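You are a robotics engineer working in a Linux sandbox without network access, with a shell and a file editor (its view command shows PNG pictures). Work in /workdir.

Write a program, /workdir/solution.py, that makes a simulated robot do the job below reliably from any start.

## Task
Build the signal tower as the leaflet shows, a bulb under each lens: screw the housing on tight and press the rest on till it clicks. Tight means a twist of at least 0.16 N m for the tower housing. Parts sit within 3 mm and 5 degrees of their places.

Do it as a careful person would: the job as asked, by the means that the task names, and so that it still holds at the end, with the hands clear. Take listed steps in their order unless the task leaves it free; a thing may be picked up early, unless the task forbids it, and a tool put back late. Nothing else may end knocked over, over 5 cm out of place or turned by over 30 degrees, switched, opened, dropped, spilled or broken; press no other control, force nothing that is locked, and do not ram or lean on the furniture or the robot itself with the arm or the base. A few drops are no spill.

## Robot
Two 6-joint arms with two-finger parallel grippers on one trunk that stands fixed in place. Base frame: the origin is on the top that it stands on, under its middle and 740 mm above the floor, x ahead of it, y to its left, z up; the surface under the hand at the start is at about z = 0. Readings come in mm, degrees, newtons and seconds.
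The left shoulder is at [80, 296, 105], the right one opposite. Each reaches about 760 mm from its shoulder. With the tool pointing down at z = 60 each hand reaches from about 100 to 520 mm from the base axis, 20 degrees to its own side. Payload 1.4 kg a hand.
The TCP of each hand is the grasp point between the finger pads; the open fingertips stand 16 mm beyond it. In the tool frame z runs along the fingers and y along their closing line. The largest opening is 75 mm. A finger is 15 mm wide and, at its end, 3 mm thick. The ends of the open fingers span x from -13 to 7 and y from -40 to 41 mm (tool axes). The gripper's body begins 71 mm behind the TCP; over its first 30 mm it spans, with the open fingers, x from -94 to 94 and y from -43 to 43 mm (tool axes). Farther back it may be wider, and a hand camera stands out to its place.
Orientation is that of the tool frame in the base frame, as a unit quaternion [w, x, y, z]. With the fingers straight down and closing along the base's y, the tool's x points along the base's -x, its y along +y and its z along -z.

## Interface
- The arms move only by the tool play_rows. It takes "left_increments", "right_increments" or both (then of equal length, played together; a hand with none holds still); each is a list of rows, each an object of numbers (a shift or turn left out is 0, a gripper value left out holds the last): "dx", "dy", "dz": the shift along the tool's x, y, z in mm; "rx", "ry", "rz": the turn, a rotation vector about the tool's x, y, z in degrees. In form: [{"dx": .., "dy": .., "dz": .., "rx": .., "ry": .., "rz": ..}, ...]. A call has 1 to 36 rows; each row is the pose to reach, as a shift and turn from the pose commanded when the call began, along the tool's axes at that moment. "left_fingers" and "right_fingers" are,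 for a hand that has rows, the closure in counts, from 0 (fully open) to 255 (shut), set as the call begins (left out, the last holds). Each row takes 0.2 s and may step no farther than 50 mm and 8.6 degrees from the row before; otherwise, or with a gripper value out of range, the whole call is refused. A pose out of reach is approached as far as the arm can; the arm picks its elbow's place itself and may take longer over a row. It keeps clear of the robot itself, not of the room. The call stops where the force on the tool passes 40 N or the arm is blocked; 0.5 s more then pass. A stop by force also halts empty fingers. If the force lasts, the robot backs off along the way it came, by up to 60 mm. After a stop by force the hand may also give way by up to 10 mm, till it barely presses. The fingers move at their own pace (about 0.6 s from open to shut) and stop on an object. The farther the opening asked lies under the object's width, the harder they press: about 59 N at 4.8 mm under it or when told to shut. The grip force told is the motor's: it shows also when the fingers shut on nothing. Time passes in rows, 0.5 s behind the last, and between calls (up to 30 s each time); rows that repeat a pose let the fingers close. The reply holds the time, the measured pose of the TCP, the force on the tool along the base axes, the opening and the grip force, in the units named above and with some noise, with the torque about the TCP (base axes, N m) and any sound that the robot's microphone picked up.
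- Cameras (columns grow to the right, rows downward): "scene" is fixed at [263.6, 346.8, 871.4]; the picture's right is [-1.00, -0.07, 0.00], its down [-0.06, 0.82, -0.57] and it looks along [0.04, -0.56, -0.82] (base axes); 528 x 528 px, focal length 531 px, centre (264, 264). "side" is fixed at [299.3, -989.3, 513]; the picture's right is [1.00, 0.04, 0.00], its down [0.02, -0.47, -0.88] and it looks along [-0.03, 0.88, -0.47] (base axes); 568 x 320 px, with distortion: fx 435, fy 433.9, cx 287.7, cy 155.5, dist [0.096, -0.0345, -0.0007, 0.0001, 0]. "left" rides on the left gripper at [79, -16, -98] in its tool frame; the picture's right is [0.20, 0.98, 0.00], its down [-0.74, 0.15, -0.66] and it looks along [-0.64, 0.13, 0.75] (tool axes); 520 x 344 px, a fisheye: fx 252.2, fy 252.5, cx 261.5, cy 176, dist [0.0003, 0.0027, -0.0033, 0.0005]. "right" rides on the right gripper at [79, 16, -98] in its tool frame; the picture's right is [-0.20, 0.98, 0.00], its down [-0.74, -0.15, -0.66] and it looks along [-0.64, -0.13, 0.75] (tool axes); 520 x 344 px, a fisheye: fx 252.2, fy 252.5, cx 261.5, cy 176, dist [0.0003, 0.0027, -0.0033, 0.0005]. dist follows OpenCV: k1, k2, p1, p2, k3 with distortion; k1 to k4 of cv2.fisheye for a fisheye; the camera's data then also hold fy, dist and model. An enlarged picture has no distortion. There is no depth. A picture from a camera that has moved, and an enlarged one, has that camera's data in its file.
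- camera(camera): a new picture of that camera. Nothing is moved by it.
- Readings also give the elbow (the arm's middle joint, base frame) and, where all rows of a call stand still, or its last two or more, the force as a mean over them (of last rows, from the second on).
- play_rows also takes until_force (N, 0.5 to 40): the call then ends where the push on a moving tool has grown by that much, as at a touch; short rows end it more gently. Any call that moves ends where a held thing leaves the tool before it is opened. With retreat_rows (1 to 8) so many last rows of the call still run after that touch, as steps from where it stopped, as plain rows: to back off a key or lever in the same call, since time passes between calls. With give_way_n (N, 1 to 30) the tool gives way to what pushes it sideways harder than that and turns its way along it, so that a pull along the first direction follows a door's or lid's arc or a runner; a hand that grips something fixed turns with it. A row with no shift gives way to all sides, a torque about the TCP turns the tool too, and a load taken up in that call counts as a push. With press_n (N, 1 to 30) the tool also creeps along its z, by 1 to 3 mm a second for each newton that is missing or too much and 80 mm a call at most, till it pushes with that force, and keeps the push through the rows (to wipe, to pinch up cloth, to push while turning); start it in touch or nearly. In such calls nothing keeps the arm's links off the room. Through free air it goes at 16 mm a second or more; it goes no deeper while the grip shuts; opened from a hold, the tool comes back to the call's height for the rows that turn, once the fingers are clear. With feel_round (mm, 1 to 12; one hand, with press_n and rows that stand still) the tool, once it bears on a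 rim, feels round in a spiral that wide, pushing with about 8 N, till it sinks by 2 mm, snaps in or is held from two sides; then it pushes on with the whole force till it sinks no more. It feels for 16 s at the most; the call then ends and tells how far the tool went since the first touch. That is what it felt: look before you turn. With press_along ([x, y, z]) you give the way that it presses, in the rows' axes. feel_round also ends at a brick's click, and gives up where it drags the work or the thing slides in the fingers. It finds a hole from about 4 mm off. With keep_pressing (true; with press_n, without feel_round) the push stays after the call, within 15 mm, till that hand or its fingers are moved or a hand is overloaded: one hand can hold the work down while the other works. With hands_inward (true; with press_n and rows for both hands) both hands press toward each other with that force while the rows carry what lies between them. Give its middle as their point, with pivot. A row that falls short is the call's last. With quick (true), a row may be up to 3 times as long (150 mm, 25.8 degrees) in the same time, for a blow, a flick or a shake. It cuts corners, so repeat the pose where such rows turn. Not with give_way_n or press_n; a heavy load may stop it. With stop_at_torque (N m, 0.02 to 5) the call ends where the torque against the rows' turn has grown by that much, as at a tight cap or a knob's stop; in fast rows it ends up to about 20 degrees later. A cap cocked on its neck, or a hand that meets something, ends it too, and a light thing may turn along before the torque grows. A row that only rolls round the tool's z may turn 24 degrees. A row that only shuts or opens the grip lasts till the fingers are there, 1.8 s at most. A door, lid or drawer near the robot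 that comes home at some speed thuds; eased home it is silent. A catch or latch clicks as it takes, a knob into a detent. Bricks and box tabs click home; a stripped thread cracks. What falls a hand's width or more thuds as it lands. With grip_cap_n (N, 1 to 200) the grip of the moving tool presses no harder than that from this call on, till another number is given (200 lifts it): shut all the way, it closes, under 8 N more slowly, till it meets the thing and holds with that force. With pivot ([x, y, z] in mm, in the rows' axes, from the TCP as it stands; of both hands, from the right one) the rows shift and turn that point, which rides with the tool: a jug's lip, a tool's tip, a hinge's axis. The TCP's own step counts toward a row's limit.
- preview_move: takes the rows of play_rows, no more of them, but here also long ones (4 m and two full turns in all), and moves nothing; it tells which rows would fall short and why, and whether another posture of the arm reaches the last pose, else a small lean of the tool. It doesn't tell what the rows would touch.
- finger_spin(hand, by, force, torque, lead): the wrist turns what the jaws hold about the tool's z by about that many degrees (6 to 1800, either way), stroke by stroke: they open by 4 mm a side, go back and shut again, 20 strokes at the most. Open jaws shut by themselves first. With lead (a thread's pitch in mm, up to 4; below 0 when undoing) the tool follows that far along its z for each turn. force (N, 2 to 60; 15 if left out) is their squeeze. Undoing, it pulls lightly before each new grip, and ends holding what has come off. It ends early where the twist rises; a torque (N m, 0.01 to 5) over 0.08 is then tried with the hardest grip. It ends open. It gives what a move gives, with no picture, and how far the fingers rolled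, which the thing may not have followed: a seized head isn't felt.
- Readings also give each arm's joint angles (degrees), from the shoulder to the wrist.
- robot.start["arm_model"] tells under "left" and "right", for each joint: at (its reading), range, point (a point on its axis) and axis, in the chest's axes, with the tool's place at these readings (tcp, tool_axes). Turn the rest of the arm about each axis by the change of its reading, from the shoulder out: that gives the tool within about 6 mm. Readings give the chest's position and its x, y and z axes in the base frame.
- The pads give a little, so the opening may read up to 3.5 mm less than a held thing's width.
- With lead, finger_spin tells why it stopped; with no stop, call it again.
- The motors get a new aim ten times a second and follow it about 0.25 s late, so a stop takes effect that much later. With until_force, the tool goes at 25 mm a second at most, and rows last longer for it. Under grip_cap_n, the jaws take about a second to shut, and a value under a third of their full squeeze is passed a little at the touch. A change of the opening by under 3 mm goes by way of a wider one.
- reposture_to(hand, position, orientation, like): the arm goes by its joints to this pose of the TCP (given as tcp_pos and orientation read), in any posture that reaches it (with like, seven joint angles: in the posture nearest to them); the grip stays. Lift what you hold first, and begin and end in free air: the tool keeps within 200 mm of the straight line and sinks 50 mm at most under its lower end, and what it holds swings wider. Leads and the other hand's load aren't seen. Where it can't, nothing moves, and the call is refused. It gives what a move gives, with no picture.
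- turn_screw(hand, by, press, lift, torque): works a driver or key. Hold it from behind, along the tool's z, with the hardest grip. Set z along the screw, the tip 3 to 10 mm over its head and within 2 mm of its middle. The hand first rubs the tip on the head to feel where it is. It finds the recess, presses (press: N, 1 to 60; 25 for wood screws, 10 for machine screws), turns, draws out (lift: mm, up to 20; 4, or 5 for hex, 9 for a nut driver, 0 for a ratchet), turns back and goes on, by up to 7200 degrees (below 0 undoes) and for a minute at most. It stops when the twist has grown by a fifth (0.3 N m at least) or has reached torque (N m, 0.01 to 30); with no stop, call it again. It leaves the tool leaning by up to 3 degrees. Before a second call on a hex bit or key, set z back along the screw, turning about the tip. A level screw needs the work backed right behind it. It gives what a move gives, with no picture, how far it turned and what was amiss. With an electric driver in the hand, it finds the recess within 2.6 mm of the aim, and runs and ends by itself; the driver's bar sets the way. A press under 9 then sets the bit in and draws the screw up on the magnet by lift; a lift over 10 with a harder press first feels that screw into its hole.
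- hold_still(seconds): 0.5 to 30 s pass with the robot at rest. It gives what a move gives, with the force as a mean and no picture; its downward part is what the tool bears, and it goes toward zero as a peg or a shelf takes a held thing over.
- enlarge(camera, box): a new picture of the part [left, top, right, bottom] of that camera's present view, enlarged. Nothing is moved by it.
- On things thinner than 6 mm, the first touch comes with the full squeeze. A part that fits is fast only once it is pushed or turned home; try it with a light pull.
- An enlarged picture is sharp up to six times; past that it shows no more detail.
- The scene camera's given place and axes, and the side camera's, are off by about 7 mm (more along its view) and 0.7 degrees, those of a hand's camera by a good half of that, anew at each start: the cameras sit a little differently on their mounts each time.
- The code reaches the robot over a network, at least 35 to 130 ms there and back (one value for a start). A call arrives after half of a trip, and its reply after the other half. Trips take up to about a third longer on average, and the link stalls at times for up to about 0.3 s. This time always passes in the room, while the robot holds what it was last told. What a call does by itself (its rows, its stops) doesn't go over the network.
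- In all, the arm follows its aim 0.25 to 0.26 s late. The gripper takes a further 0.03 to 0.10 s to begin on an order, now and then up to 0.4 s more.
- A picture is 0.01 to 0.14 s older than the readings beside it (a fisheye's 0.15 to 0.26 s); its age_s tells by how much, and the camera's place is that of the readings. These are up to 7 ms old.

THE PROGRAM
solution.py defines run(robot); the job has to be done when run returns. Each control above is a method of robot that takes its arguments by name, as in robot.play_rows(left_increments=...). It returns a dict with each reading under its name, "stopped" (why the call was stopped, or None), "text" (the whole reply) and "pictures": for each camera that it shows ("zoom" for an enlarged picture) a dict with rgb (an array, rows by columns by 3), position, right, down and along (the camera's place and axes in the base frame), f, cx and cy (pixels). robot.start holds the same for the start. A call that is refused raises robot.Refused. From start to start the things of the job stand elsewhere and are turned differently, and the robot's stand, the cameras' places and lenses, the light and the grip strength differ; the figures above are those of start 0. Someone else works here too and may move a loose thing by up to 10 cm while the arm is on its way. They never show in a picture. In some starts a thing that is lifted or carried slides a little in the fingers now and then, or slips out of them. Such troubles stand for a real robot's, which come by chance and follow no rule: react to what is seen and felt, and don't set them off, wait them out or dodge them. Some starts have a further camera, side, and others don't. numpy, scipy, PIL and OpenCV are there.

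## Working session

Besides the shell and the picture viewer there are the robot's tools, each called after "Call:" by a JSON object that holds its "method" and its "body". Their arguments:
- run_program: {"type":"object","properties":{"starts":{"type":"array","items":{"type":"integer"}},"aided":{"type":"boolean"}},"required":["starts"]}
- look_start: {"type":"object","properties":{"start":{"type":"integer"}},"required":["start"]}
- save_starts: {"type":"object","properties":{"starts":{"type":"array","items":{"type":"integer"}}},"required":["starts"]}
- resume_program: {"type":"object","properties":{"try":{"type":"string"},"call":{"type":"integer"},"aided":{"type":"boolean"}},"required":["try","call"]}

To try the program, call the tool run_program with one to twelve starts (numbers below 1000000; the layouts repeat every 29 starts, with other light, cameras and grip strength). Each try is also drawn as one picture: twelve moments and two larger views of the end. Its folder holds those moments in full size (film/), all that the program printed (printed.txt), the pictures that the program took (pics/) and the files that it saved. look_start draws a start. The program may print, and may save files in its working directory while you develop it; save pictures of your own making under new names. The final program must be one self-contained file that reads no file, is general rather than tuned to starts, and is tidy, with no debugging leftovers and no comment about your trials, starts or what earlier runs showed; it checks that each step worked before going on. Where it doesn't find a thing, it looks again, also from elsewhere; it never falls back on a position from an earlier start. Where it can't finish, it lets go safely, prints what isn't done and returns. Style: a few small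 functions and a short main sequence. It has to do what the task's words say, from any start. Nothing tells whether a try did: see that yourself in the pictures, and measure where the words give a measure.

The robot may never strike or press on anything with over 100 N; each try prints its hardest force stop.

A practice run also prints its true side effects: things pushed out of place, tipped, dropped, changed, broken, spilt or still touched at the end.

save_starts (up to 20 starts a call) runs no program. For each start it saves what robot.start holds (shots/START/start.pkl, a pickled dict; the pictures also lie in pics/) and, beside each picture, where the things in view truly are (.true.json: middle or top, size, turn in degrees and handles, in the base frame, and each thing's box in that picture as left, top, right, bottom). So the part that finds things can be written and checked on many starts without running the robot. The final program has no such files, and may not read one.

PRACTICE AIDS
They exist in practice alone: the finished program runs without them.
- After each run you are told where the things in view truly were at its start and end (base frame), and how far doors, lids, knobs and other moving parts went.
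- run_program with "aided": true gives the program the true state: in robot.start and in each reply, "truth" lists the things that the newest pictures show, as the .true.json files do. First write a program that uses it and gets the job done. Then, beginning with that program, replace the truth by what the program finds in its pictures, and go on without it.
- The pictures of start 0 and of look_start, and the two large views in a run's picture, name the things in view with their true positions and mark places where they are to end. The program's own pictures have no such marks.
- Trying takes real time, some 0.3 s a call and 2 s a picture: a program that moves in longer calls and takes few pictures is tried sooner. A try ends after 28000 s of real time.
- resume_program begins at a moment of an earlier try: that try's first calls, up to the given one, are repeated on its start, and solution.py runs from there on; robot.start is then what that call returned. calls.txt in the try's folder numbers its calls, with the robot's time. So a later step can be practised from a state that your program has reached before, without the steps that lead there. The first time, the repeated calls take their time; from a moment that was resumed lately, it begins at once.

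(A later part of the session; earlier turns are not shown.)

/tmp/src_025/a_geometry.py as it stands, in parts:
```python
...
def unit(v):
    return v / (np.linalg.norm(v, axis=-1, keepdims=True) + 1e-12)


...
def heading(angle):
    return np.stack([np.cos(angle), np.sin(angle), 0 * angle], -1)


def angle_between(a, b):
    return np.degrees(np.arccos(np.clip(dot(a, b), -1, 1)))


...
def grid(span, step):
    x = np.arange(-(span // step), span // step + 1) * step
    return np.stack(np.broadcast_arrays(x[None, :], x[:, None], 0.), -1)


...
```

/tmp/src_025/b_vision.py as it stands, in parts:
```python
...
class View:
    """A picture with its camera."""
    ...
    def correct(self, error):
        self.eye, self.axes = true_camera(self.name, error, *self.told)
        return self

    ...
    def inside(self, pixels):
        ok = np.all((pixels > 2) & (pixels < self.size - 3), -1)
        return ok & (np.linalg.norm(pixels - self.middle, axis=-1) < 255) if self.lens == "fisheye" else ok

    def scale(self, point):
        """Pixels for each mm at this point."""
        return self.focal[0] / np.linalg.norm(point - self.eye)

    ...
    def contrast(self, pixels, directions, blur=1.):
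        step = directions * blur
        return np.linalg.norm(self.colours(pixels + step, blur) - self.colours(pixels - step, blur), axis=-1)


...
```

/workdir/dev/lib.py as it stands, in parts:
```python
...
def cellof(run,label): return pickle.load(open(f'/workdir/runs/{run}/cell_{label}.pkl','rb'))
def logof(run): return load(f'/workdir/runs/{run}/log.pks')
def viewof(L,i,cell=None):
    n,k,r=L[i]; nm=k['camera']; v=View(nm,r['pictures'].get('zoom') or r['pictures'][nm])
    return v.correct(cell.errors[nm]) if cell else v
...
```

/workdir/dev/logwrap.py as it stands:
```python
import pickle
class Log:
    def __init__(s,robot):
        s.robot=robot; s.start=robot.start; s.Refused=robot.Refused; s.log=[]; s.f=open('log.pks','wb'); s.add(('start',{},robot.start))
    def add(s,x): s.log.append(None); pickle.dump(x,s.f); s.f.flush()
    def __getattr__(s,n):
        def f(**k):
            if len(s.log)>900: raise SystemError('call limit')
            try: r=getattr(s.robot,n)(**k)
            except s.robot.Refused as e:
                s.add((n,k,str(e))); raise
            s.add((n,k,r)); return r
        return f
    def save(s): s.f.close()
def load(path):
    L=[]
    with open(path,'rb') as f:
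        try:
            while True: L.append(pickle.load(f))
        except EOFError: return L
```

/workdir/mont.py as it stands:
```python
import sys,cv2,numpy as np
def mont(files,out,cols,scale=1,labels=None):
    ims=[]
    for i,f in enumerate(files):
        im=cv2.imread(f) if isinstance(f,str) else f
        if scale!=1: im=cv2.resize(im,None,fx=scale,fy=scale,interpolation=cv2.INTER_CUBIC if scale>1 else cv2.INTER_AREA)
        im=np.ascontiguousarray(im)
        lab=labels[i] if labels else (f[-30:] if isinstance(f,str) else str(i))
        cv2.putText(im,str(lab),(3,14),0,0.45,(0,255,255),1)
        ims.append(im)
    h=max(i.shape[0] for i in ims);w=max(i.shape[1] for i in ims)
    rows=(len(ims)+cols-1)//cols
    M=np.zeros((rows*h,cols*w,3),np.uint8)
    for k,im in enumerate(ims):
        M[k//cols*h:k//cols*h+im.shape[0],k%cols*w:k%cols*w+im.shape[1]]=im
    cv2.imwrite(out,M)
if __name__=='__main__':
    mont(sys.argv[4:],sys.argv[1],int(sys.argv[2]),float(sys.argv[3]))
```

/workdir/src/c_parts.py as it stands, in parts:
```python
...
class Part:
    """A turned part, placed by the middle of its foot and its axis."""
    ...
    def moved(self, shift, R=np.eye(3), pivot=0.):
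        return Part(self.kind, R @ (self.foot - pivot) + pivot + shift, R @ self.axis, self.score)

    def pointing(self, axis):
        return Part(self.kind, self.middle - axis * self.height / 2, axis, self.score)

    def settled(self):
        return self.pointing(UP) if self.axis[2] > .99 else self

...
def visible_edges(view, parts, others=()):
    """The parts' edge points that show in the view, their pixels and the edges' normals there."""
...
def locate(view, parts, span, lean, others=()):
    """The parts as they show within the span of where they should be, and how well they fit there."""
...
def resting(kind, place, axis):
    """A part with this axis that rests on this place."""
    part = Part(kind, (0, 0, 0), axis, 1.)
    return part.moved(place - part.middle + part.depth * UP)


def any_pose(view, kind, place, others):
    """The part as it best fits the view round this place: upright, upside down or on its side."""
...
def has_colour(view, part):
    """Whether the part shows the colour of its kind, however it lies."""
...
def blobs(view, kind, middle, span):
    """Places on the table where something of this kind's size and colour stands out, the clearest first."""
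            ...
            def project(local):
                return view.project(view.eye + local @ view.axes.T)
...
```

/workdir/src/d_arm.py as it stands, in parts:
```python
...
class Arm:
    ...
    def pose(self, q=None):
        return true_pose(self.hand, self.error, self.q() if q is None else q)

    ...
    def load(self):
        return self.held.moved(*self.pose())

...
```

```bash
cd /workdir; for s in 12 17 20 22; do echo "#### $s"; grep -E "TRUE|TOPPLED|DROPPED|search|examine|trouble|Not done" runs/031_start$s/out.txt | grep -v "\[\]$" | cut -c1-200 | head -40; done
```

```text
#### 12
trouble: the bulb is not where it was
  search right [(array([ 202., -253.,   13.]), np.float32(0.86))]
  examine bulb [ 202.05 -253.35    0.  ] [(array([ 199.62, -254.01,   17.38]), array([0., 0., 1.]), np.float32(0.66410667))]
DROPPED
TRUE {'name': 'led bulb', 'centre': [415.0, 112.0, 13.0], 'yaw': -67.0, 'tilt': 0}
TRUE {'name': 'led bulb', 'centre': [383.0, 40.0, 13.0], 'yaw': 122.0, 'tilt': 0}
  search left [(array([382.,  39.,  13.]), np.float32(0.71))]
  examine bulb [382.07  39.03   0.  ] [(array([381.85,  38.87,  13.66]), array([0., 0., 1.]), np.float32(0.7121217))]
TOPPLED [363.09 147.77  24.9 ] [-0.87  0.49  0.  ]
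TRUE {'name': 'lens', 'centre': [357.0, 149.0, 25.0], 'yaw': 60.0, 'tilt': 90}
  search left [(array([361., 146.,  24.]), np.float32(0.86))]
  examine red [361.43 145.52   0.  ] [(array([364.3 , 143.74,  12.49]), array([-0.84,  0.54,  0.06]), np.float32(0.614411))]
trouble: the right hand does not get to its place
#### 17
trouble: the left arm was stopped: stopped in row 7 (left hand): the held thing left the tool; the commanded pose is now the measured one
  search left [(array([202.,  87.,  20.]), np.float32(0.85))]
  examine housing [201.5  87.    0. ] [(array([200.94,  89.17,  22.66]), array([0., 0., 1.]), np.float32(0.8057289))]
DROPPED
TRUE {'name': 'led bulb', 'centre': [246.0, 183.0, 9.0], 'yaw': -130.0, 'tilt': 90}
  search left [(array([331., 266.,  14.]), np.float32(0.62))]
  search left [(array([344., 264.,   8.]), np.float32(0.57))]
  search left [(array([329., 262.,  11.]), np.float32(0.62))]
  search right [(array([210.,  12.,   7.]), np.float32(0.58)), (array([354., 343.,  16.]), np.float32(0.56))]
  search scene [(array([246., 182.,   6.]), np.float32(0.59))]
  examine bulb [245.82 181.79   0.  ] [(array([246.87, 184.53,   9.55]), array([ 0.79, -0.62, -0.04]), np.float32(0.5639611))]
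TOPPLED [362.23 453.3   24.9 ] [-0.77 -0.64  0.  ]
TOPPLED [393.52 481.42  24.9 ] [-0.64 -0.77  0.  ]
TRUE {'name': 'lens', 'centre': [395.0, 481.0, 25.0], 'yaw': 140.0, 'tilt': 90}
  search left [(array([399., 485.,  25.]), np.float32(0.73)), (array([463., 422.,  22.]), np.float32(0.54))]
  examine blue [399.35 484.79   0.  ] [(array([389.61, 482.99,  24.21]), array([-0.77,  0.64,  0.03]), np.float32(0.5680887))]
  search left [(array([402., 483.,  19.]), np.float32(0.69)), (array([246., 584.,  19.]), np.float32(0.56))]
  examine blue [402.46 483.26   0.  ] [(array([408.6 , 495.63,  17.04]), array([ 0.55,  0.83, -0.01]), np.float32(0.53815776))]
  search left [(array([405., 489.,  21.]), np.float32(0.7)), (array([433., 365.,  25.]), np.float32(0.54))]
  search right [(array([476., 381.,  22.]), np.float32(0.57)), (array([411., 310.,  22.]), np.float32(0.55))]
  search scene [(array([396., 479.,  25.]), np.float32(0.68)), (array([425., 359.,  34.]), np.float32(0.6))]
  search scene [(array([394., 477.,  20.]), np.float32(0.72))]
  search scene [(array([394., 477.,  20.]), np.float32(0.78))]
  search side [(array([394., 481.,  25.]), np.float32(0.85))]
  search side [(array([394., 480.,  25.]), np.float32(0.85))]
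  search side [(array([394., 480.,  25.]), np.float32(0.85))]
  search side [(array([394., 478.,  24.]), np.float32(0.82))]
  search side [(array([394., 477.,  23.]), np.float32(0.83))]
  search left [(array([401., 486.,  22.]), np.float32(0.79)), (array([475., 421.,  18.]), np.float32(0.53))]
  search left [(array([396., 482.,  24.]), np.float32(0.78)), (array([502., 432.,  26.]), np.float32(0.58))]
  search left [(array([251., 830.,  26.]), np.float32(0.63))]
  search left [(array([402., 486.,  23.]), np.float32(0.76)), (array([489., 432.,  27.]), np.float32(0.56))]
  search left [(array([400., 485.,  25.]), np.float32(0.65)), (array([389., 355.,  27.]), np.float32(0.65))]
  search left [(array([397., 484.,  25.]), np.float32(0.74)), (array([253., 600.,  23.]), np.float32(0.56))]
  search left [(array([402., 486.,  23.]), np.float32(0.7)), (array([266., 619.,  15.]), np.float32(0.57))]
  search left [(array([ 87., 658.,  31.]), np.float32(0.52))]
  search left [(array([402., 484.,  24.]), np.float32(0.7))]
  search left [(array([404., 490.,  20.]), np.float32(0.83)), (array([424., 360.,  26.]), np.float32(0.53))]
  search left [(array([404., 490.,  20.]), np.float32(0.85)), (array([424., 360.,  32.]), np.float32(0.54))]
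  search left [(array([427., 360.,  25.]), np.float32(0.53))]
#### 20
TOPPLED [ 271.27 -330.43   24.9 ] [-0.87 -0.49  0.  ]
TRUE {'name': 'lens', 'centre': [229.0, -352.0, 21.0], 'yaw': 165.0, 'tilt': 180}
  search right [(array([ 230., -354.,   15.]), np.float32(0.94))]
  examine blue [ 229.9  -354.12    0.  ] [(array([ 229.66, -354.49,   19.17]), array([-0.  , -0.01, -1.  ]), np.float32(0.8973146))]
DROPPED
TRUE {'name': 'led bulb', 'centre': [200.0, -144.0, 13.0], 'yaw': 132.0, 'tilt': 0}
TRUE {'name': 'lens', 'centre': [269.0, -196.0, 21.0], 'yaw': -173.0, 'tilt': 0}
TRUE {'name': 'lens', 'centre': [137.0, -131.0, 21.0], 'yaw': 76.0, 'tilt': 0}
  search right [(array([ 200., -146.,   13.]), np.float32(0.76))]
  examine bulb [ 199.83 -146.35    0.  ] [(array([ 201.27, -143.89,   17.67]), array([0., 0., 1.]), np.float32(0.7002728))]
DROPPED
TRUE {'name': 'led bulb', 'centre': [333.0, 86.0, 9.0], 'yaw': 64.0, 'tilt': 90}
  search left [(array([221.,  31.,   8.]), np.float32(0.55))]
  search right [(array([ 334., -109.,    8.]), np.float32(0.75)), (array([496.,  53.,   8.]), np.float32(0.58))]
  search scene [(array([ 324., -107.,   11.]), np.float32(0.79)), (array([334.,  84.,   7.]), np.float32(0.57))]
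  examine bulb [333.58  83.91   0.  ] [(array([334.01,  84.11,   7.81]), array([ 0.9 , -0.43, -0.03]), np.float32(0.66410816))]
TOPPLED [151.21   5.    24.9 ] [-0.16 -0.99  0.  ]
TOPPLED [119.19  59.08  20.5 ] [ 0.  0. -1.]
TRUE {'name': 'lens', 'centre': [125.0, 57.0, 21.0], 'yaw': -116.0, 'tilt': 180}
  search left [(array([126.,  57.,  23.]), np.float32(0.9))]
  examine red [125.58  57.01   0.  ] [(array([126.93,  55.69,  19.1 ]), array([ 0.01,  0.  , -1.  ]), np.float32(0.85150546))]
#### 22
TOPPLED [333.53  57.27  25.3 ] [-0.86  0.5   0.  ]
TOPPLED [362.36  26.26  25.3 ] [-0.77  0.64  0.  ]
TRUE {'name': 'tower housing', 'centre': [361.0, 23.0, 25.0], 'yaw': 50.0, 'tilt': 90}
  search left [(array([332.,  48.,  20.]), np.float32(0.56))]
  search left [(array([363.,  24.,  24.]), np.float32(0.69)), (array([418., 208.,  28.]), np.float32(0.56))]
  examine housing [362.88  23.99   0.  ] [(array([359.86,  21.49,  25.26]), array([-0.77,  0.64,  0.01]), np.float32(0.8027528))]
DROPPED
TRUE {'name': 'led bulb', 'centre': [510.0, 300.0, 13.0], 'yaw': -127.0, 'tilt': 0}
TRUE {'name': 'led bulb', 'centre': [514.0, 360.0, 13.0], 'yaw': -170.0, 'tilt': 0}
  search left [(array([396., 227.,  13.]), np.float32(0.88)), (array([354., 183.,   5.]), np.float32(0.67))]
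  search left [(array([378., 224.,   8.]), np.float32(0.71)), (array([433., 415.,   8.]), np.float32(0.63))]
  search left [(array([366., 238.,   5.]), np.float32(0.73)), (array([429., 419.,   8.]), np.float32(0.54))]
  search right [(array([361., 302.,   6.]), np.float32(0.76)), (array([470., 133.,  10.]), np.float32(0.53))]
  search scene [(array([509., 300.,  13.]), np.float32(0.8))]
  examine bulb [509.05 300.43   0.  ] [(array([508.27, 299.28,  14.32]), array([0., 0., 1.]), np.float32(0.69524497))]
TOPPLED [600.37 329.58  24.9 ] [-0.5   0.86  0.  ]
TOPPLED [603.12 300.17  24.9 ] [-1.    0.04  0.  ]
TRUE {'name': 'lens', 'centre': [605.0, 301.0, 25.0], 'yaw': 88.0, 'tilt': 90}
  search left [(array([644., 303.,  20.]), np.float32(0.58))]
  search left [(array([640., 307.,  25.]), np.float32(0.55))]
  search left [(array([645., 302.,  21.]), np.float32(0.55))]
  search scene [(array([607., 302.,  28.]), np.float32(0.87))]
  examine green [606.88 301.57   0.  ] [(array([604.51, 300.27,  24.92]), array([-1.  ,  0.03,  0.  ]), np.float32(0.8423566))]
DROPPED
TRUE {'name': 'led bulb', 'centre': [516.0, 360.0, 13.0], 'yaw': -170.0, 'tilt': 0}
  search left [(array([381., 244.,   9.]), np.float32(0.63))]
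  search left [(array([360., 179.,   7.]), np.float32(0.64))]
  search scene [(array([515., 360.,  13.]), np.float32(0.79))]
  examine bulb [515.05 359.75   0.  ] [(array([514.76, 358.4 ,  14.01]), array([0., 0., 1.]), np.float32(0.69445753))]
```

```bash
cd /workdir; cat > dev/t60.py <<'E'
from lib import *
import sys
def enl(run,lo,hi):
    L=logof(run)
    return L,[i for i in range(lo,min(hi,len(L))) if L[i][0]=='enlarge' and L[i][1]['camera'] in MOUNT]
L,I=enl('031_start24',76,100); print(I,[ (i,L[i][0]) for i in range(76,100)])
ims=[]
for i in I[:4]:
    cv2.imwrite(f'/workdir/v/e{i}.png',viewof(L,i).rgb[...,::-1]); ims.append(f'/workdir/v/e{i}.png')
print(' '.join(ims))
E
cd dev; python3 t60.py; grep -n "==" ../runs/031_start17/out.txt ../runs/031_start2/out.txt | cut -c1-100
```

```text
[80, 83, 88, 96, 99] [(76, 'camera'), (77, 'play_rows'), (78, 'camera'), (79, 'play_rows'), (80, 'enlarge'), (81, 'play_rows'), (82, 'play_rows'), (83, 'enlarge'), (84, 'play_rows'), (85, 'play_rows'), (86, 'camera'), (87, 'play_rows'), (88, 'enlarge'), (89, 'play_rows'), (90, 'play_rows'), (91, 'camera'), (92, 'play_rows'), (93, 'play_rows'), (94, 'camera'), (95, 'play_rows'), (96, 'enlarge'), (97, 'play_rows'), (98, 'play_rows'), (99, 'enlarge')]
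/workdir/v/e80.png /workdir/v/e83.png /workdir/v/e88.png /workdir/v/e96.png
../runs/031_start17/out.txt:12:== housing t 244 call 27
../runs/031_start17/out.txt:43:== bulb t 436 call 91
../runs/031_start17/out.txt:91:== blue t 804 call 206
../runs/031_start17/out.txt:212:== blue t 1834 call 405
../runs/031_start17/out.txt:247:== bulb t 1992 call 469
../runs/031_start17/out.txt:270:== green t 2153 call 508
../runs/031_start17/out.txt:294:== bulb t 2218 call 532
../runs/031_start17/out.txt:309:== orange t 2263 call 549
../runs/031_start17/out.txt:327:== bulb t 2316 call 569
../runs/031_start17/out.txt:342:== red t 2360 call 588
../runs/031_start17/out.txt:360:== buzzer t 2411 call 610
../runs/031_start17/out.txt:378:== cap t 2454 call 629
../runs/031_start2/out.txt:8:== housing t 198 call 16
../runs/031_start2/out.txt:37:== bulb t 349 call 66
../runs/031_start2/out.txt:65:== blue t 417 call 92
../runs/031_start2/out.txt:95:== bulb t 496 call 127
../runs/031_start2/out.txt:112:== green t 554 call 147
../runs/031_start2/out.txt:136:== bulb t 638 call 180
../runs/031_start2/out.txt:166:== orange t 813 call 236
../runs/031_start2/out.txt:193:== bulb t 977 call 285
../runs/031_start2/out.txt:215:== red t 1080 call 321
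../runs/031_start2/out.txt:302:== red t 1811 call 456
```

```bash
cd /workdir; python3 mont.py v/a.png 4 0.8 v/e80.png v/e83.png v/e88.png v/e96.png
```

```text
(no output)
```

View /workdir/v/a.png

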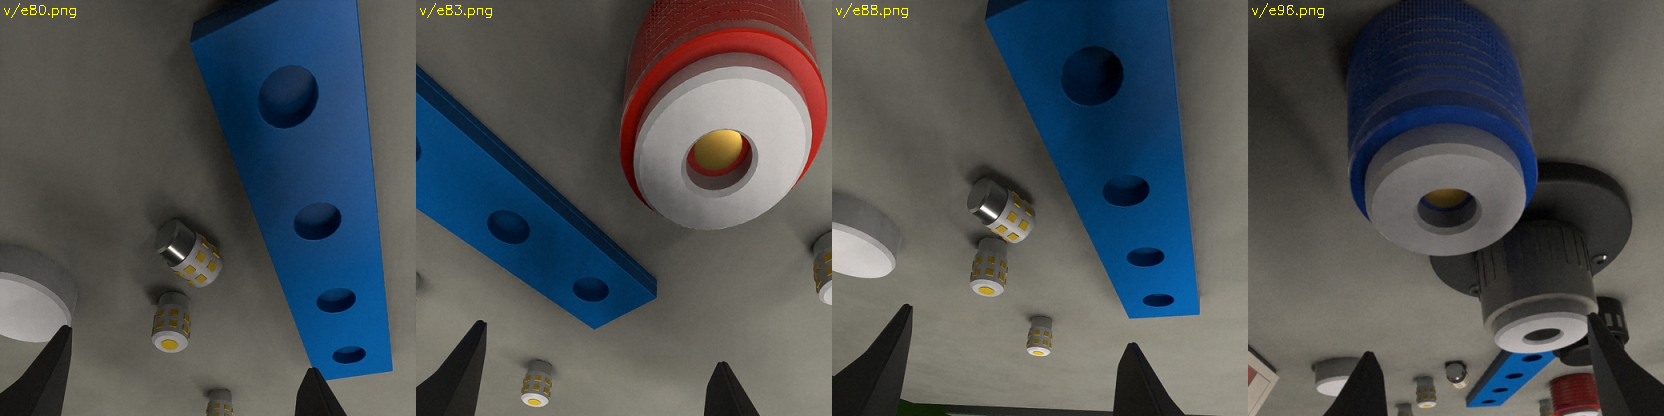

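```bash
cd /workdir/dev; cat t55.py | head -40; cat > t61.py <<'E'
from lib import *
import re,os
NAME={'led bulb':'bulb','lens':'lens','tower housing':'housing','tower cap':'cap','buzzer':'buzzer'}
out=[]
for run in ['031_start2','031_start12','031_start17','031_start20','031_start22','031_start24']:
    L=logof(run); txt=open(f'/workdir/runs/{run}/out.txt').read()
    cps=[(int(c),l) for l,c in re.findall(r'checkpoint (\S+) call (\d+)',txt)]
    cells={}
    for i,(n,k,r) in enumerate(L):
        if n not in('enlarge','camera') or isinstance(r,str): continue
        T=[t for t in r.get('truth',[]) if t['name'] in NAME and t.get('tilt',0)>30 and t['centre'][2]<30]
        if not T: continue
        lab=[l for c,l in cps if c<=i]
        if not lab: continue
        lab=lab[-1]
        if lab not in cells: cells[lab]=cellof(run,lab)
        cell=cells[lab]; v=viewof(L,i,cell)
        for t in T:
            c=np.array(t['centre']); px=v.project(c)
            if v.inside(px):
                out.append(dict(run=run,i=i,n=n,lab=lab,t={a:b for a,b in t.items() if a in('name','centre','yaw','tilt')},dist=np.linalg.norm(c-v.eye),cam=k['camera'],scale=v.scale(c),pic=r['pictures'].get('zoom') or r['pictures'][k['camera']],err=cell.errors[k['camera']],tower=cell.tower,loose=cell.loose))
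    del L
import collections
print(collections.Counter((o['run'],o['t']['name'],o['n'],o['dist']<250) for o in out))
for o in out:
    for p in o['tower']+o['loose']: pass
    o['tower']=[(p.kind,p.foot,p.axis) for p in o['tower']]; o['loose']=[(p.kind,p.foot,p.axis) for p in o['loose']]
pickle.dump([o for o in out if o['dist']<250 and o['n']=='enlarge'],open('close.pkl','wb'))
pickle.dump([o for o in out if not(o['dist']<250 and o['n']=='enlarge')][::2],open('far.pkl','wb'))
E
python3 t61.py; ls -la close.pkl far.pkl
```

```text
from lib import *
D=pickle.load(open('drops.pkl','rb'))
L=logof('023_start4'); D.append(dict(run='023_start4',label='04',kind='green',t=dict(centre=[376,-154,25],yaw=-88,tilt=166),pics=[(i,'camera','right',L[i][2]['pictures']['right']) for i in (172,174)]))
for d in D:
    cell=cellof(d['run'],d['label']); c=np.array(d['t']['centre'],float); print(d['run'],d['kind'],d['t']['centre'],d['t']['yaw'])
    for k,n,cam,pic in d['pics'][-6:]:
        v=View(cam,pic).correct(cell.errors[cam]); t0=time.time()
        if not v.inside(v.project(c)): continue
        B=blobs(v,d['kind'],c+[20,-30,0],200); t1=time.time()
        e=np.linalg.norm((B-c)[:,:2],axis=1) if len(B) else np.array([999]); j=e.argmin()
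        if e[j]>25: print('   ',k,n,cam,'no blob',len(B)); continue
        p=any_pose(v,d['kind'],B[j],cell.tower)
        print('   ',k,n,cam,f'scale {v.scale(c):.1f} blob {j}/{len(B)} err {e[j]:.0f}',(p.middle-c).round(),'yaw',round(np.degrees(np.arctan2(p.axis[1],p.axis[0]))),'tilt',round(angle_between(p.axis,UP)),round(p.score,2),has_colour(v,p),f'{time.time()-t1:.1f}s')
Counter({('031_start24', 'led bulb', 'enlarge', np.False_): 38, ('031_start2', 'lens', 'enlarge', np.False_): 37, ('031_start17', 'lens', 'enlarge', np.False_): 28, ('031_start2', 'lens', 'enlarge', np.True_): 20, ('031_start2', 'lens', 'camera', np.False_): 18, ('031_start17', 'lens', 'camera', np.False_): 13, ('031_start24', 'led bulb', 'camera', np.False_): 13, ('031_start20', 'lens', 'enlarge', np.True_): 12, ('031_start17', 'lens', 'enlarge', np.True_): 10, ('031_start24', 'led bulb', 'enlarge', np.True_): 8, ('031_start22', 'tower housing', 'enlarge', np.True_): 6, ('031_start22', 'lens', 'enlarge', np.True_): 6, ('031_start17', 'led bulb', 'camera', np.False_): 5, ('031_start17', 'led bulb', 'enlarge', np.True_): 5, ('031_start20', 'led bulb', 'camera', np.False_): 5, ('031_start20', 'led bulb', 'enlarge', np.True_): 5, ('031_start22', 'lens', 'camera', np.False_): 5, ('031_start12', 'lens', 'enlarge', np.True_): 3, ('031_start20', 'lens', 'camera', np.False_): 3, ('031_start22', 'tower housing', 'camera', np.False_): 3, ('031_start12', 'lens', 'camera', np.False_): 2, ('031_start20', 'led bulb', 'enlarge', np.False_): 2, ('031_start17', 'led bulb', 'enlarge', np.False_): 1, ('031_start20', 'lens', 'camera', np.True_): 1, ('031_start22', 'lens', 'enlarge', np.False_): 1})
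-rw-r--r-- 1 agent agent 60913062 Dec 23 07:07 close.pkl
-rw-r--r-- 1 agent agent 59044292 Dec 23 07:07 far.pkl
```

```bash
cd /workdir/dev; cat > t62.py <<'E'
from lib import *
D=pickle.load(open('close.pkl','rb'))
NAME={'led bulb':'bulb','lens':'red','tower housing':'housing','tower cap':'cap','buzzer':'buzzer'}
def tpart(o):
    t=o['t']; a=np.radians(t['yaw']); k=NAME[t['name']]
    ax=-UP if t['tilt']>150 else heading(a+np.pi/2)
    return resting(k,np.array(t['centre'])*[1,1,0],ax)
if __name__=='__main__':
  ims=[]
  for j,o in enumerate(D):
    v=View(o['cam'],o['pic']).correct(o['err']); p=tpart(o); tw=[Part(*a) for a in o['tower']]
    if o['run']=='031_start20' and o['t']['tilt']>150 and j%4: continue
    res=[locate(v,[p.pointing(w*p.axis)],12,8,tw) for w in (1,-1)]
    (b,),s=max(res,key=lambda r:r[1])
    t0=time.time(); q=any_pose(v,p.kind,p.middle*[1,1,0]+[4,-3,0],tw)
    print(j,o['run'][4:],o['i'],p.kind,f"d{o['dist']:.0f} s{o['scale']:.1f}",'seeded',(b.middle-p.middle).round(),round(abs(90-angle_between(b.axis,p.axis))),f'{s:.2f} (flip {min(r[1] for r in res):.2f})','| any',(q.middle-b.middle).round(),round(angle_between(q.axis,b.axis)),f'{q.score:.2f}',has_colour(v,q),f'{time.time()-t0:.1f}s')
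E
python3 t62.py
```

```text
0 start2 220 red d152 s3.5 seeded [ 1. -3.  0.] 89 0.88 (flip 0.81) | any [-0. -0. -0.] 0 0.88 True 1.6s
1 start2 224 red d143 s3.7 seeded [ 2. -2.  0.] 89 0.82 (flip 0.77) | any [ 0. -0.  0.] 0 0.82 True 1.3s
2 start2 240 red d178 s3.3 seeded [-0. -1. -0.] 89 0.84 (flip 0.73) | any [12. 14. -9.] 171 0.54 True 1.4s
3 start2 246 red d178 s3.2 seeded [-0. -1.  1.] 89 0.82 (flip 0.46) | any [ 0. -0. -0.] 0 0.82 True 1.5s
4 start2 249 red d156 s3.3 seeded [ 1. -1. -1.] 89 0.85 (flip 0.79) | any [-0. -0.  0.] 0 0.85 True 1.4s
5 start2 253 red d143 s3.6 seeded [ 1. -1. -1.] 89 0.87 (flip 0.84) | any [14.  4.  0.] 159 0.71 True 1.3s
6 start2 325 red d172 s3.4 seeded [ 1. -1.  0.] 90 0.84 (flip 0.72) | any [-3.  1.  7.] 172 0.59 True 1.7s
7 start2 335 red d178 s3.3 seeded [ 1. -1.  1.] 90 0.84 (flip 0.69) | any [-3.  1.  8.] 172 0.55 True 1.7s
8 start2 366 red d205 s2.9 seeded [ 0. -2. -0.] 89 0.85 (flip 0.73) | any [ 2. -1. -2.] 4 0.69 True 1.5s
9 start2 378 red d156 s3.7 seeded [-1. -0.  0.] 90 0.78 (flip 0.49) | any [ 2. 10. -9.] 9 0.50 True 1.4s
10 start2 433 red d231 s0.8 seeded [ 1. -7.  4.] 89 0.49 (flip 0.41) | any [  1. -10.  -4.] 89 0.43 True 1.0s
11 start2 447 red d242 s0.8 seeded [ 0. -3.  1.] 89 0.80 (flip 0.60) | any [-2. -1.  2.] 9 0.61 True 1.1s
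12 start2 448 red d242 s0.8 seeded [ 0. -3.  1.] 90 0.81 (flip 0.60) | any [ -2.   3. -13.] 89 0.57 True 1.2s
13 start2 461 red d172 s3.3 seeded [ 0. -1.  0.] 89 0.84 (flip 0.73) | any [-3.  1.  7.] 172 0.59 True 1.8s
14 start2 469 red d174 s3.3 seeded [ 1. -1.  1.] 90 0.84 (flip 0.69) | any [-3. -0.  1.] 8 0.52 True 1.6s
15 start2 510 red d206 s2.9 seeded [ 0. -1.  0.] 89 0.84 (flip 0.72) | any [-2.  3.  7.] 174 0.64 True 1.9s
16 start2 522 red d158 s3.7 seeded [-1. -0.  0.] 89 0.79 (flip 0.49) | any [-0. -0.  0.] 10 0.57 True 1.9s
17 start2 577 red d231 s0.8 seeded [ 2. -7.  1.] 89 0.49 (flip 0.41) | any [  2. -10.  -2.] 90 0.45 True 1.2s
18 start2 591 red d242 s0.8 seeded [ 0. -3.  1.] 89 0.81 (flip 0.60) | any [-2. -6. -7.] 92 0.60 True 1.2s
19 start2 592 red d242 s0.8 seeded [ 0. -3.  1.] 89 0.80 (flip 0.57) | any [-2. -0. -1.] 8 0.60 True 1.3s
20 start12 257 red d174 s3.3 seeded [ 1. -1. -1.] 90 0.87 (flip 0.74) | any [ 10.  -2. -12.] 168 0.55 True 1.6s
21 start12 259 red d142 s3.5 seeded [ 2. -1. -1.] 90 0.91 (flip 0.81) | any [13. -5. -5.] 170 0.62 True 1.7s
22 start12 262 red d136 s3.5 seeded [ 8. -4. -1.] 88 0.90 (flip 0.88) | any [-1. -0. -1.] 4 0.90 True 1.6s
23 start17 122 bulb d171 s3.0 seeded [1. 2. 2.] 88 0.59 (flip 0.41) | any [-0. -0. -1.] 1 0.56 True 1.6s
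24 start17 125 bulb d155 s3.5 seeded [ 0. -3. -2.] 87 0.58 (flip 0.44) | any [-0.  0.  0.] 0 0.58 True 1.5s
25 start17 128 bulb d132 s3.6 seeded [ 1. -2. -1.] 87 0.56 (flip 0.42) | any [-0.  0.  0.] 0 0.56 True 1.6s
26 start17 140 bulb d162 s3.8 seeded [-1. -3.  1.] 89 0.61 (flip 0.45) | any [-0.  0.  0.] 0 0.61 True 1.5s
27 start17 144 bulb d142 s3.6 seeded [-1. -3. -0.] 90 0.59 (flip 0.47) | any [ 0. -0. -0.] 0 0.59 True 1.4s
28 start17 191 red d137 s3.4 seeded [-2.  1. -0.] 90 0.88 (flip 0.84) | any [-0. -0.  0.] 0 0.88 False 1.6s
29 start17 195 red d131 s3.4 seeded [-2.  0.  1.] 86 0.80 (flip 0.75) | any [0. 0. 0.] 1 0.80 False 1.4s
30 start17 210 red d168 s3.3 seeded [-1.  1.  0.] 89 0.81 (flip 0.73) | any [ 6.  6. -2.] 173 0.53 False 1.4s
31 start17 218 red d157 s3.4 seeded [-0. -0. -1.] 90 0.84 (flip 0.72) | any [ 0.  1. -1.] 4 0.63 False 1.4s
32 start17 358 red d130 s4.2 seeded [4. 5. 1.] 89 0.30 (flip 0.22) | any [  4.  11. -18.] 90 0.28 False 1.4s
33 start17 398 red d150 s3.9 seeded [ 8. 11.  1.] 90 0.38 (flip 0.35) | any [ 9. -1. 11.] 9 0.31 False 1.4s
34 start17 410 red d167 s3.4 seeded [-1.  1. -0.] 89 0.81 (flip 0.71) | any [ 6.  6. -1.] 172 0.53 False 1.3s
35 start17 418 red d157 s3.3 seeded [-0.  0. -0.] 90 0.86 (flip 0.74) | any [-0.  0. -0.] 6 0.59 False 1.4s
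36 start17 420 red d138 s3.4 seeded [-1.  0. -0.] 90 0.87 (flip 0.79) | any [-1.  1. -1.] 4 0.75 False 1.4s
37 start17 424 red d131 s3.5 seeded [-1. -1.  0.] 89 0.80 (flip 0.70) | any [ 0.  0. -0.] 0 0.80 False 1.5s
40 start20 113 red d154 s3.7 seeded [ 2. -3.  1.] 86 0.90 (flip 0.68) | any [ -3.  -2. -10.] 1 0.76 False 1.4s
41 start20 125 red d187 s3.9 seeded [-0. -2. -0.] 89 0.77 (flip 0.64) | any [ 0. -0. -0.] 0 0.77 False 1.4s
42 start20 129 red d151 s3.8 seeded [ 0. -3. -0.] 90 0.74 (flip 0.59) | any [ 0. -0. -0.] 0 0.74 False 1.2s
43 start20 303 bulb d173 s3.1 seeded [ 1. -2. -1.] 88 0.66 (flip 0.48) | any [-4.  2.  4.] 1 0.61 False 1.9s
44 start20 305 bulb d155 s3.5 seeded [ 2. -0. -1.] 89 0.63 (flip 0.47) | any [-0. -0. -0.] 0 0.63 False 2.0s
45 start20 308 bulb d136 s3.6 seeded [ 1. -0. -0.] 88 0.67 (flip 0.47) | any [ 0. -0. -0.] 0 0.67 False 2.0s
46 start20 320 bulb d166 s3.8 seeded [-2.  2. -2.] 89 0.57 (flip 0.49) | any [-0. -0.  1.] 0 0.57 True 2.0s
47 start20 323 bulb d143 s3.7 seeded [-2.  1. -1.] 89 0.56 (flip 0.49) | any [-0.  0. -3.] 1 0.55 True 2.2s
48 start20 372 red d153 s3.3 seeded [-2. -2.  1.] 89 0.84 (flip 0.62) | any [0. 2. 0.] 1 0.88 True 2.0s
49 start20 376 red d136 s3.6 seeded [-2. -1.  1.] 88 0.74 (flip 0.58) | any [0. 2. 0.] 1 0.77 True 1.7s
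52 start20 402 red d135 s3.5 seeded [-1. -1.  0.] 89 0.74 (flip 0.70) | any [-0.  0.  0.] 0 0.75 True 2.0s
53 start20 416 red d180 s3.9 seeded [-1.  2. -0.] 90 0.83 (flip 0.59) | any [  4.   1. -16.] 11 0.48 True 1.8s
54 start20 419 red d147 s3.7 seeded [-2.  1.  0.] 90 0.79 (flip 0.57) | any [ -3.  -3. -11.] 8 0.52 True 1.7s
55 start22 33 housing d148 s3.4 seeded [-2. -1.  2.] 89 0.77 (flip 0.66) | any [ 5. -3.  1.] 173 0.55 True 1.6s
56 start22 37 housing d142 s3.5 seeded [-2. -1.  2.] 90 0.85 (flip 0.67) | any [ 22. -10.  -6.] 169 0.55 True 1.5s
57 start22 52 housing d207 s2.8 seeded [-2. -2.  1.] 89 0.77 (flip 0.61) | any [-0.  0.  0.] 0 0.77 True 1.5s
58 start22 57 housing d176 s3.2 seeded [-2. -2.  1.] 90 0.80 (flip 0.63) | any [-0.  0.  0.] 0 0.80 True 1.6s
59 start22 59 housing d151 s3.3 seeded [-2. -2.  2.] 90 0.75 (flip 0.69) | any [ 0. -0. -0.] 0 0.75 True 1.7s
60 start22 62 housing d139 s3.5 seeded [-2. -1.  2.] 90 0.78 (flip 0.66) | any [12. -5. -2.] 163 0.60 True 1.6s
61 start22 239 red d147 s3.4 seeded [ 0. -1.  1.] 90 0.90 (flip 0.78) | any [-0. -0.  0.] 0 0.90 False 1.8s
62 start22 243 red d138 s3.6 seeded [ 0. -0.  2.] 89 0.87 (flip 0.81) | any [-0.  0.  0.] 0 0.87 False 1.6s
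63 start22 259 red d141 s3.9 seeded [-0. -0.  0.] 90 0.75 (flip 0.68) | any [-0.  0. -0.] 0 0.75 False 1.4s
64 start22 271 red d168 s3.3 seeded [-0. -1. -0.] 90 0.84 (flip 0.70) | any [ 0.  0. -0.] 0 0.84 False 1.4s
65 start22 273 red d148 s3.3 seeded [-1. -2. -1.] 90 0.85 (flip 0.76) | any [-0. -0.  0.] 0 0.85 False 1.8s
66 start22 277 red d141 s3.5 seeded [ 5. -2. -1.] 90 0.85 (flip 0.85) | any [-6.  0.  0.] 180 0.85 False 1.7s
67 start24 80 bulb d192 s2.9 seeded [-0.  4. -3.] 89 0.57 (flip 0.44) | any [ 1. -0. -0.] 4 0.55 True 1.8s
68 start24 88 bulb d184 s2.8 seeded [-1.  3. -3.] 88 0.62 (flip 0.43) | any [-0. -0.  0.] 0 0.63 True 1.9s
69 start24 242 bulb d247 s2.2 seeded [-1.  1. -2.] 86 0.64 (flip 0.44) | any [-1.  0.  0.] 1 0.63 True 0.9s
70 start24 248 bulb d169 s3.3 seeded [-0. -2. -3.] 86 0.61 (flip 0.38) | any [-1.  1. -1.] 2 0.57 True 1.8s
71 start24 315 bulb d163 s3.5 seeded [-3.  2.  2.] 88 0.58 (flip 0.46) | any [ 1.  2. -3.] 2 0.57 True 1.7s
72 start24 327 bulb d227 s2.3 seeded [-2.  2. -2.] 86 0.66 (flip 0.41) | any [-1.  0.  0.] 0 0.67 True 1.3s
73 start24 333 bulb d225 s2.3 seeded [-0.  2. -3.] 87 0.66 (flip 0.42) | any [ 0.  0. -0.] 0 0.66 True 1.4s
74 start24 348 bulb d184 s3.0 seeded [-0.  4. -4.] 90 0.54 (flip 0.44) | any [-4. -1.  5.] 2 0.53 True 1.8s
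```

```bash
cd /workdir/dev; cat > t63.py <<'E'
from lib import *
from t62 import D,tpart
import os
if not os.path.exists('close_ref.pkl'):
    R=[]
    for o in D:
        v=View(o['cam'],o['pic']).correct(o['err']); p=tpart(o); tw=[Part(*a) for a in o['tower']]
        (b,),s=max([locate(v,[p.pointing(w*p.axis)],12,8,tw) for w in (1,-1)],key=lambda r:r[1]); R.append((b.foot,b.axis,s))
    pickle.dump(R,open('close_ref.pkl','wb'))
REF=pickle.load(open('close_ref.pkl','rb'))
def edge_score(view, pixels, normals, blur=1.):
    across, along = view.contrast(pixels, normals, blur), view.contrast(pixels, normals[..., ::-1] * [1, -1], blur)
    return np.sum(across ** 2 / (across ** 2 + 4 * along ** 2 + .002) * view.inside(pixels), -1) / max(len(normals), 25)
def slide(view, parts, shifts, others=(), blur=1.):
    points, _, normals = visible_edges(view, parts, others)
    scores = edge_score(view, view.project(points[::2] + shifts[:, None]), normals[::2], blur)
    return shifts[scores.argmax()], scores.max()
def any2(view, kind, place, others, k=.5, da=15, top=8, reaches=(4,2.5,1.8,1.2,.8,.6),depths=(0,),span=4):
    step = 1 if kind == "bulb" else 2
    ray = unit(view.eye - place)
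    poses = [resting(kind, place+d*ray, axis) for axis in (UP, -UP, *heading(np.radians(np.arange(0, 360, da)))) for d in depths]
    blur=max(1,k*step*view.scale(place))
    slid = sorted(((*slide(view, [pose], grid(9, 1).reshape(-1, 3)*step, others, blur), pose) for pose in poses), key=lambda found: -found[1])
    (part,), _ = max((fit(view, [pose.moved(shift)], 5, 8, others, reaches) for shift, _, pose in slid[:top]), key=lambda f: f[1])
    (part,), score = max((locate(view, [part.pointing(way * part.axis)], span, 8, others) for way in (1, -1)), key=lambda f: f[1])
    return Part(kind, part.foot, part.axis, score).settled()
def test(**kw):
    rs=np.random.RandomState(0); bad=[]; t0=time.time(); n=0
    for j,o in enumerate(D):
        foot,axis,s=REF[j]
        if s<.52 or j in(38,39,50,51): continue
        v=View(o['cam'],o['pic']).correct(o['err']); p=tpart(o); tw=[Part(*a) for a in o['tower']]; b=Part(p.kind,foot,axis)
        q=any2(v,p.kind,p.middle*[1,1,0]+np.r_[rs.randn(2)*(3 if p.kind=='bulb' else 6),0],tw,**kw); n+=1
        if q.score<s-.07: bad.append(f'{j}:{q.score:.2f}/{s:.2f}')
    print(kw,len(bad),'/',n,f'{(time.time()-t0)/n:.1f}s',' '.join(bad),flush=True)
if __name__=='__main__':
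    for a in sys.argv[1:]: test(**eval(f'dict({a})'))
E
python3 t63.py "" > /tmp/o1 & sleep 75; python3 t63.py "k=0" "k=.3,da=10" > /tmp/o2; wait; cat /tmp/o1 /tmp/o2
```

```text
{} 0 / 67 1.1s 
{'k': 0} 1 / 67 1.2s 56:0.75/0.85
{'k': 0.3, 'da': 10} 1 / 67 1.7s 60:0.70/0.78
```

```bash
cd /workdir/dev; cat > t64.py <<'E'
from t63 import *
import t63
DD=pickle.load(open('drops.pkl','rb'))
L=logof('023_start4'); DD.append(dict(run='023_start4',label='04',kind='green',t=dict(centre=[376,-154,25],yaw=-88,tilt=166),pics=[(i,'camera','right',L[i][2]['pictures']['right']) for i in (172,174)]))
for d in DD:
    cell=cellof(d['run'],d['label']); c=np.array(d['t']['centre'],float); print(d['run'],d['kind'],d['t'])
    for k,n,cam,pic in d['pics'][-4:]:
        v=View(cam,pic).correct(cell.errors[cam]); t0=time.time()
        if not v.inside(v.project(c)): continue
        B=blobs(v,d['kind'],c*[1,1,0]+[20,-30,0],200); t1=time.time()
        e=np.linalg.norm((B-c)[:,:2],axis=1) if len(B) else np.array([999]); j=e.argmin()
        if e[j]>25: print('   ',k,n,cam,'no blob',len(B)); continue
        print('   ',k,n,cam,f'scale {v.scale(c):.1f} blob {j}/{len(B)} err {e[j]:.0f}',end=' ')
        for f in (any_pose,any2,lambda *a:any2(*a,k=0)):
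            p=f(v,d['kind'],B[j],cell.tower)
            print('|',(p.middle-c).round(),round(angle_between(p.axis,UP)),round(p.score,2),end=' ')
        print()
E
python3 t64.py 2>&1 | cut -c1-220
```

```text
025_start2 bulb {'name': 'led bulb', 'centre': [321.0, 370.0, 9.0], 'size': [17.0, 17.0, 26.0], 'yaw': 157.0, 'tilt': 90, 'foot_top_z': [-1.0, 18.0]}
    236 enlarge scene no blob 10
    237 enlarge scene no blob 13
    239 enlarge left scale 3.6 blob 0/5 err 4 | [ 1. -1. -1.] 89 0.68 | [ 1. -1. -1.] 89 0.68 | [ 1. -1. -1.] 89 0.68 
    241 enlarge left scale 3.3 blob 2/3 err 3 | [ 0. -0. -0.] 88 0.65 | [ 0. -0.  0.] 88 0.65 | [ 0. -0.  0.] 88 0.65 
025_start2 bulb {'name': 'led bulb', 'centre': [47.0, 165.0, 9.0], 'size': [17.0, 17.0, 26.0], 'yaw': -41.0, 'tilt': 90, 'foot_top_z': [-2.0, 20.0]}
    280 camera right no blob 3
    285 enlarge scene scale 0.6 blob 7/12 err 9 | [-1. 10.  3.] 0 0.57 | [-1.  9.  2.] 8 0.58 | [-1.  9.  2.] 8 0.58 
    286 enlarge scene scale 1.6 blob 4/10 err 5 | [-2.  2. -0.] 84 0.54 | [-3.  3. -1.] 82 0.54 | [-3.  3. -1.] 82 0.54 
    288 enlarge right scale 3.3 blob 0/2 err 11 | [ -8.  13. -10.] 91 0.45 | [-1. -0. -0.] 95 0.41 | [-1. -0. -0.] 95 0.41 
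025_start12 bulb {'name': 'led bulb', 'centre': [158.0, -466.0, 9.0], 'size': [17.0, 17.0, 26.0], 'yaw': -124.0, 'tilt': 90, 'foot_top_z': [-3.0, 21.0]}
    231 enlarge scene no blob 7
    232 enlarge scene scale 1.6 blob 11/12 err 25 | [23. 18. -1.] 88 0.56 | [21. 20.  3.] 91 0.43 | [21. 20.  3.] 91 0.43 
    234 enlarge right scale 3.6 blob 0/1 err 2 | [ 3. -4. -1.] 89 0.59 | [ 3. -4. -1.] 89 0.59 | [ 3. -4. -1.] 89 0.59 
    236 enlarge right scale 3.3 blob 0/2 err 5 | [ 3. -2. -1.] 89 0.65 | [ 3. -2. -1.] 89 0.65 | [ 3. -2. -1.] 89 0.65 
025_start12 bulb {'name': 'led bulb', 'centre': [339.0, 124.0, 9.0], 'size': [17.0, 17.0, 26.0], 'yaw': -99.0, 'tilt': 90, 'foot_top_z': [-3.0, 20.0]}
    258 enlarge scene scale 0.5 blob 7/10 err 14 | [-3.  0.  1.] 95 0.68 | [-4.  1.  3.] 94 0.68 | [-4.  1.  3.] 94 0.68 
    259 enlarge scene scale 1.6 blob 6/13 err 1 | [ 3. -1. -5.] 90 0.7 | [ 1. -1. -2.] 90 0.7 | [ 1. -1. -2.] 90 0.7 
    261 enlarge left scale 3.5 blob 0/3 err 1 | [-0.  1.  0.] 88 0.69 | [-1.  1.  0.] 88 0.69 | [-1.  1.  0.] 88 0.69 
    263 enlarge left scale 3.3 blob 4/6 err 5 | [-2. -0. -0.] 89 0.7 | [-2. -0. -0.] 89 0.69 | [-2. -0. -0.] 89 0.7 
025_start12 bulb {'name': 'led bulb', 'centre': [353.0, 27.0, 9.0], 'size': [17.0, 17.0, 26.0], 'yaw': 39.0, 'tilt': 90, 'foot_top_z': [-2.0, 19.0]}
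    283 enlarge scene scale 0.5 blob 9/10 err 8 | [-13.   3.   6.] 9 0.67 | [-12.   3.   5.] 0 0.67 | [-12.   3.   5.] 0 0.67 
    284 enlarge scene scale 1.6 blob 5/18 err 1 | [ 0. -1. -1.] 89 0.68 | [ 0. -1. -2.] 90 0.68 | [ 0. -1. -2.] 90 0.68 
    286 enlarge left scale 3.5 blob 0/1 err 1 | [-0. -0. -0.] 89 0.68 | [-0. -0. -1.] 90 0.68 | [-0. -0. -1.] 90 0.68 
    288 enlarge left scale 3.3 blob 2/6 err 7 | [-2. -0.  0.] 89 0.73 | [-2. -0.  0.] 89 0.73 | [-2. -0.  0.] 89 0.73 
025_start14 bulb {'name': 'led bulb', 'centre': [546.0, 325.0, 9.0], 'size': [17.0, 17.0, 26.0], 'yaw': -83.0, 'tilt': 90, 'foot_top_z': [-3.0, 20.0]}
    181 camera left scale 0.6 blob 6/14 err 11 | [-18.   2.   5.] 11 0.72 | [-14.   2.   3.] 12 0.73 | [-14.   2.   3.] 12 0.73 
    183 enlarge scene scale 0.6 blob 6/13 err 8 | [-1.  8.  6.] 0 0.58 | [-1.  5.  5.] 172 0.59 | [-1.  5.  5.] 172 0.59 
    184 enlarge scene scale 1.6 blob 4/18 err 2 | [ 4.  0. -1.] 93 0.58 | [ 4. -0. -2.] 93 0.58 | [ 4. -0. -2.] 93 0.58 
    186 enlarge left scale 3.3 blob 2/9 err 9 | [3. 1. 0.] 89 0.7 | [ 3.  2. -0.] 89 0.7 | [ 3.  2. -0.] 89 0.7 
025_start14 bulb {'name': 'led bulb', 'centre': [564.0, 217.0, 9.0], 'size': [17.0, 17.0, 26.0], 'yaw': -105.0, 'tilt': 90, 'foot_top_z': [-3.0, 20.0]}
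    251 camera left scale 0.5 blob 2/6 err 13 | [-17.   6.   4.] 9 0.69 | [-18.   6.   5.] 8 0.68 | [-18.   6.   5.] 8 0.68 
    253 enlarge scene scale 0.6 blob 7/14 err 7 | [2. 6. 4.] 174 0.65 | [2. 8. 7.] 171 0.61 | [2. 8. 7.] 171 0.61 
    254 enlarge scene scale 1.6 blob 4/14 err 2 | [ 4. -0.  1.] 89 0.54 | [ 5. -2. -2.] 98 0.63 | [ 5. -2. -2.] 98 0.63 
    256 enlarge left scale 3.3 blob 2/6 err 9 | [-4. -2.  4.] 88 0.56 | [ 3.  0. -0.] 89 0.67 | [ 3. -2. -1.] 87 0.53 
025_start17 green {'name': 'lens', 'centre': [294.0, 561.0, 21.0], 'size': [50.0, 50.0, 41.0], 'yaw': -143.0, 'tilt': 180, 'foot_top_z': [0.0, 41.0]}
    59 enlarge scene scale 0.6 blob 0/1 err 5 | [ 1. -2.  2.] 179 0.95 | [ 1. -2.  3.] 179 0.95 | [ 1. -2.  3.] 179 0.95 
    60 enlarge scene scale 1.6 blob 0/1 err 7 | [ -5.  -6. -12.] 180 0.92 | [ 1. -1.  0.] 177 0.9 | [ 1. -1.  0.] 177 0.9 
    62 enlarge left scale 3.6 blob 0/1 err 6 | [-0. -1.  0.] 179 0.82 | [-0. -1.  0.] 179 0.83 | [-0. -1.  0.] 179 0.83 
    64 enlarge left scale 3.4 blob 0/1 err 22 | [-1. -1. -1.] 180 0.86 | [-0. -1. -1.] 180 0.86 | [-0. -1. -1.] 180 0.86 
025_start17 bulb {'name': 'led bulb', 'centre': [314.0, 471.0, 9.0], 'size': [17.0, 17.0, 26.0], 'yaw': -60.0, 'tilt': 90, 'foot_top_z': [-3.0, 20.0]}
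    182 enlarge scene scale 0.6 blob 2/8 err 10 | [-1. -3. -2.] 91 0.66 | [-2. -4. -5.] 91 0.66 | [-2. -4. -5.] 91 0.66 
    183 enlarge scene scale 1.6 blob 2/7 err 9 | [-1. -3. -3.] 93 0.62 | [ 0. -2. -0.] 93 0.62 | [ 0. -2. -0.] 93 0.62 
    185 enlarge left scale 3.5 blob 0/2 err 2 | [-1. -2.  0.] 89 0.65 | [-1. -2.  0.] 89 0.65 | [-1. -2.  0.] 89 0.65 
    187 enlarge left scale 3.3 blob 4/9 err 6 | [-1. -2. -1.] 89 0.66 | [-1. -2. -1.] 89 0.67 | [-1. -2. -1.] 89 0.67 
023_start4 green {'centre': [376, -154, 25], 'yaw': -88, 'tilt': 166}
    172 camera right scale 0.8 blob 1/4 err 17 | [-6. -1.  1.] 87 0.57 | [-8. 35. -9.] 88 0.59 | [-8. 35. -9.] 88 0.59 
    174 camera right scale 0.7 blob 0/3 err 16 | [11.  1. -3.] 92 0.67 | [14.  1. -6.] 91 0.7 | [14.  1. -6.] 91 0.7 
```

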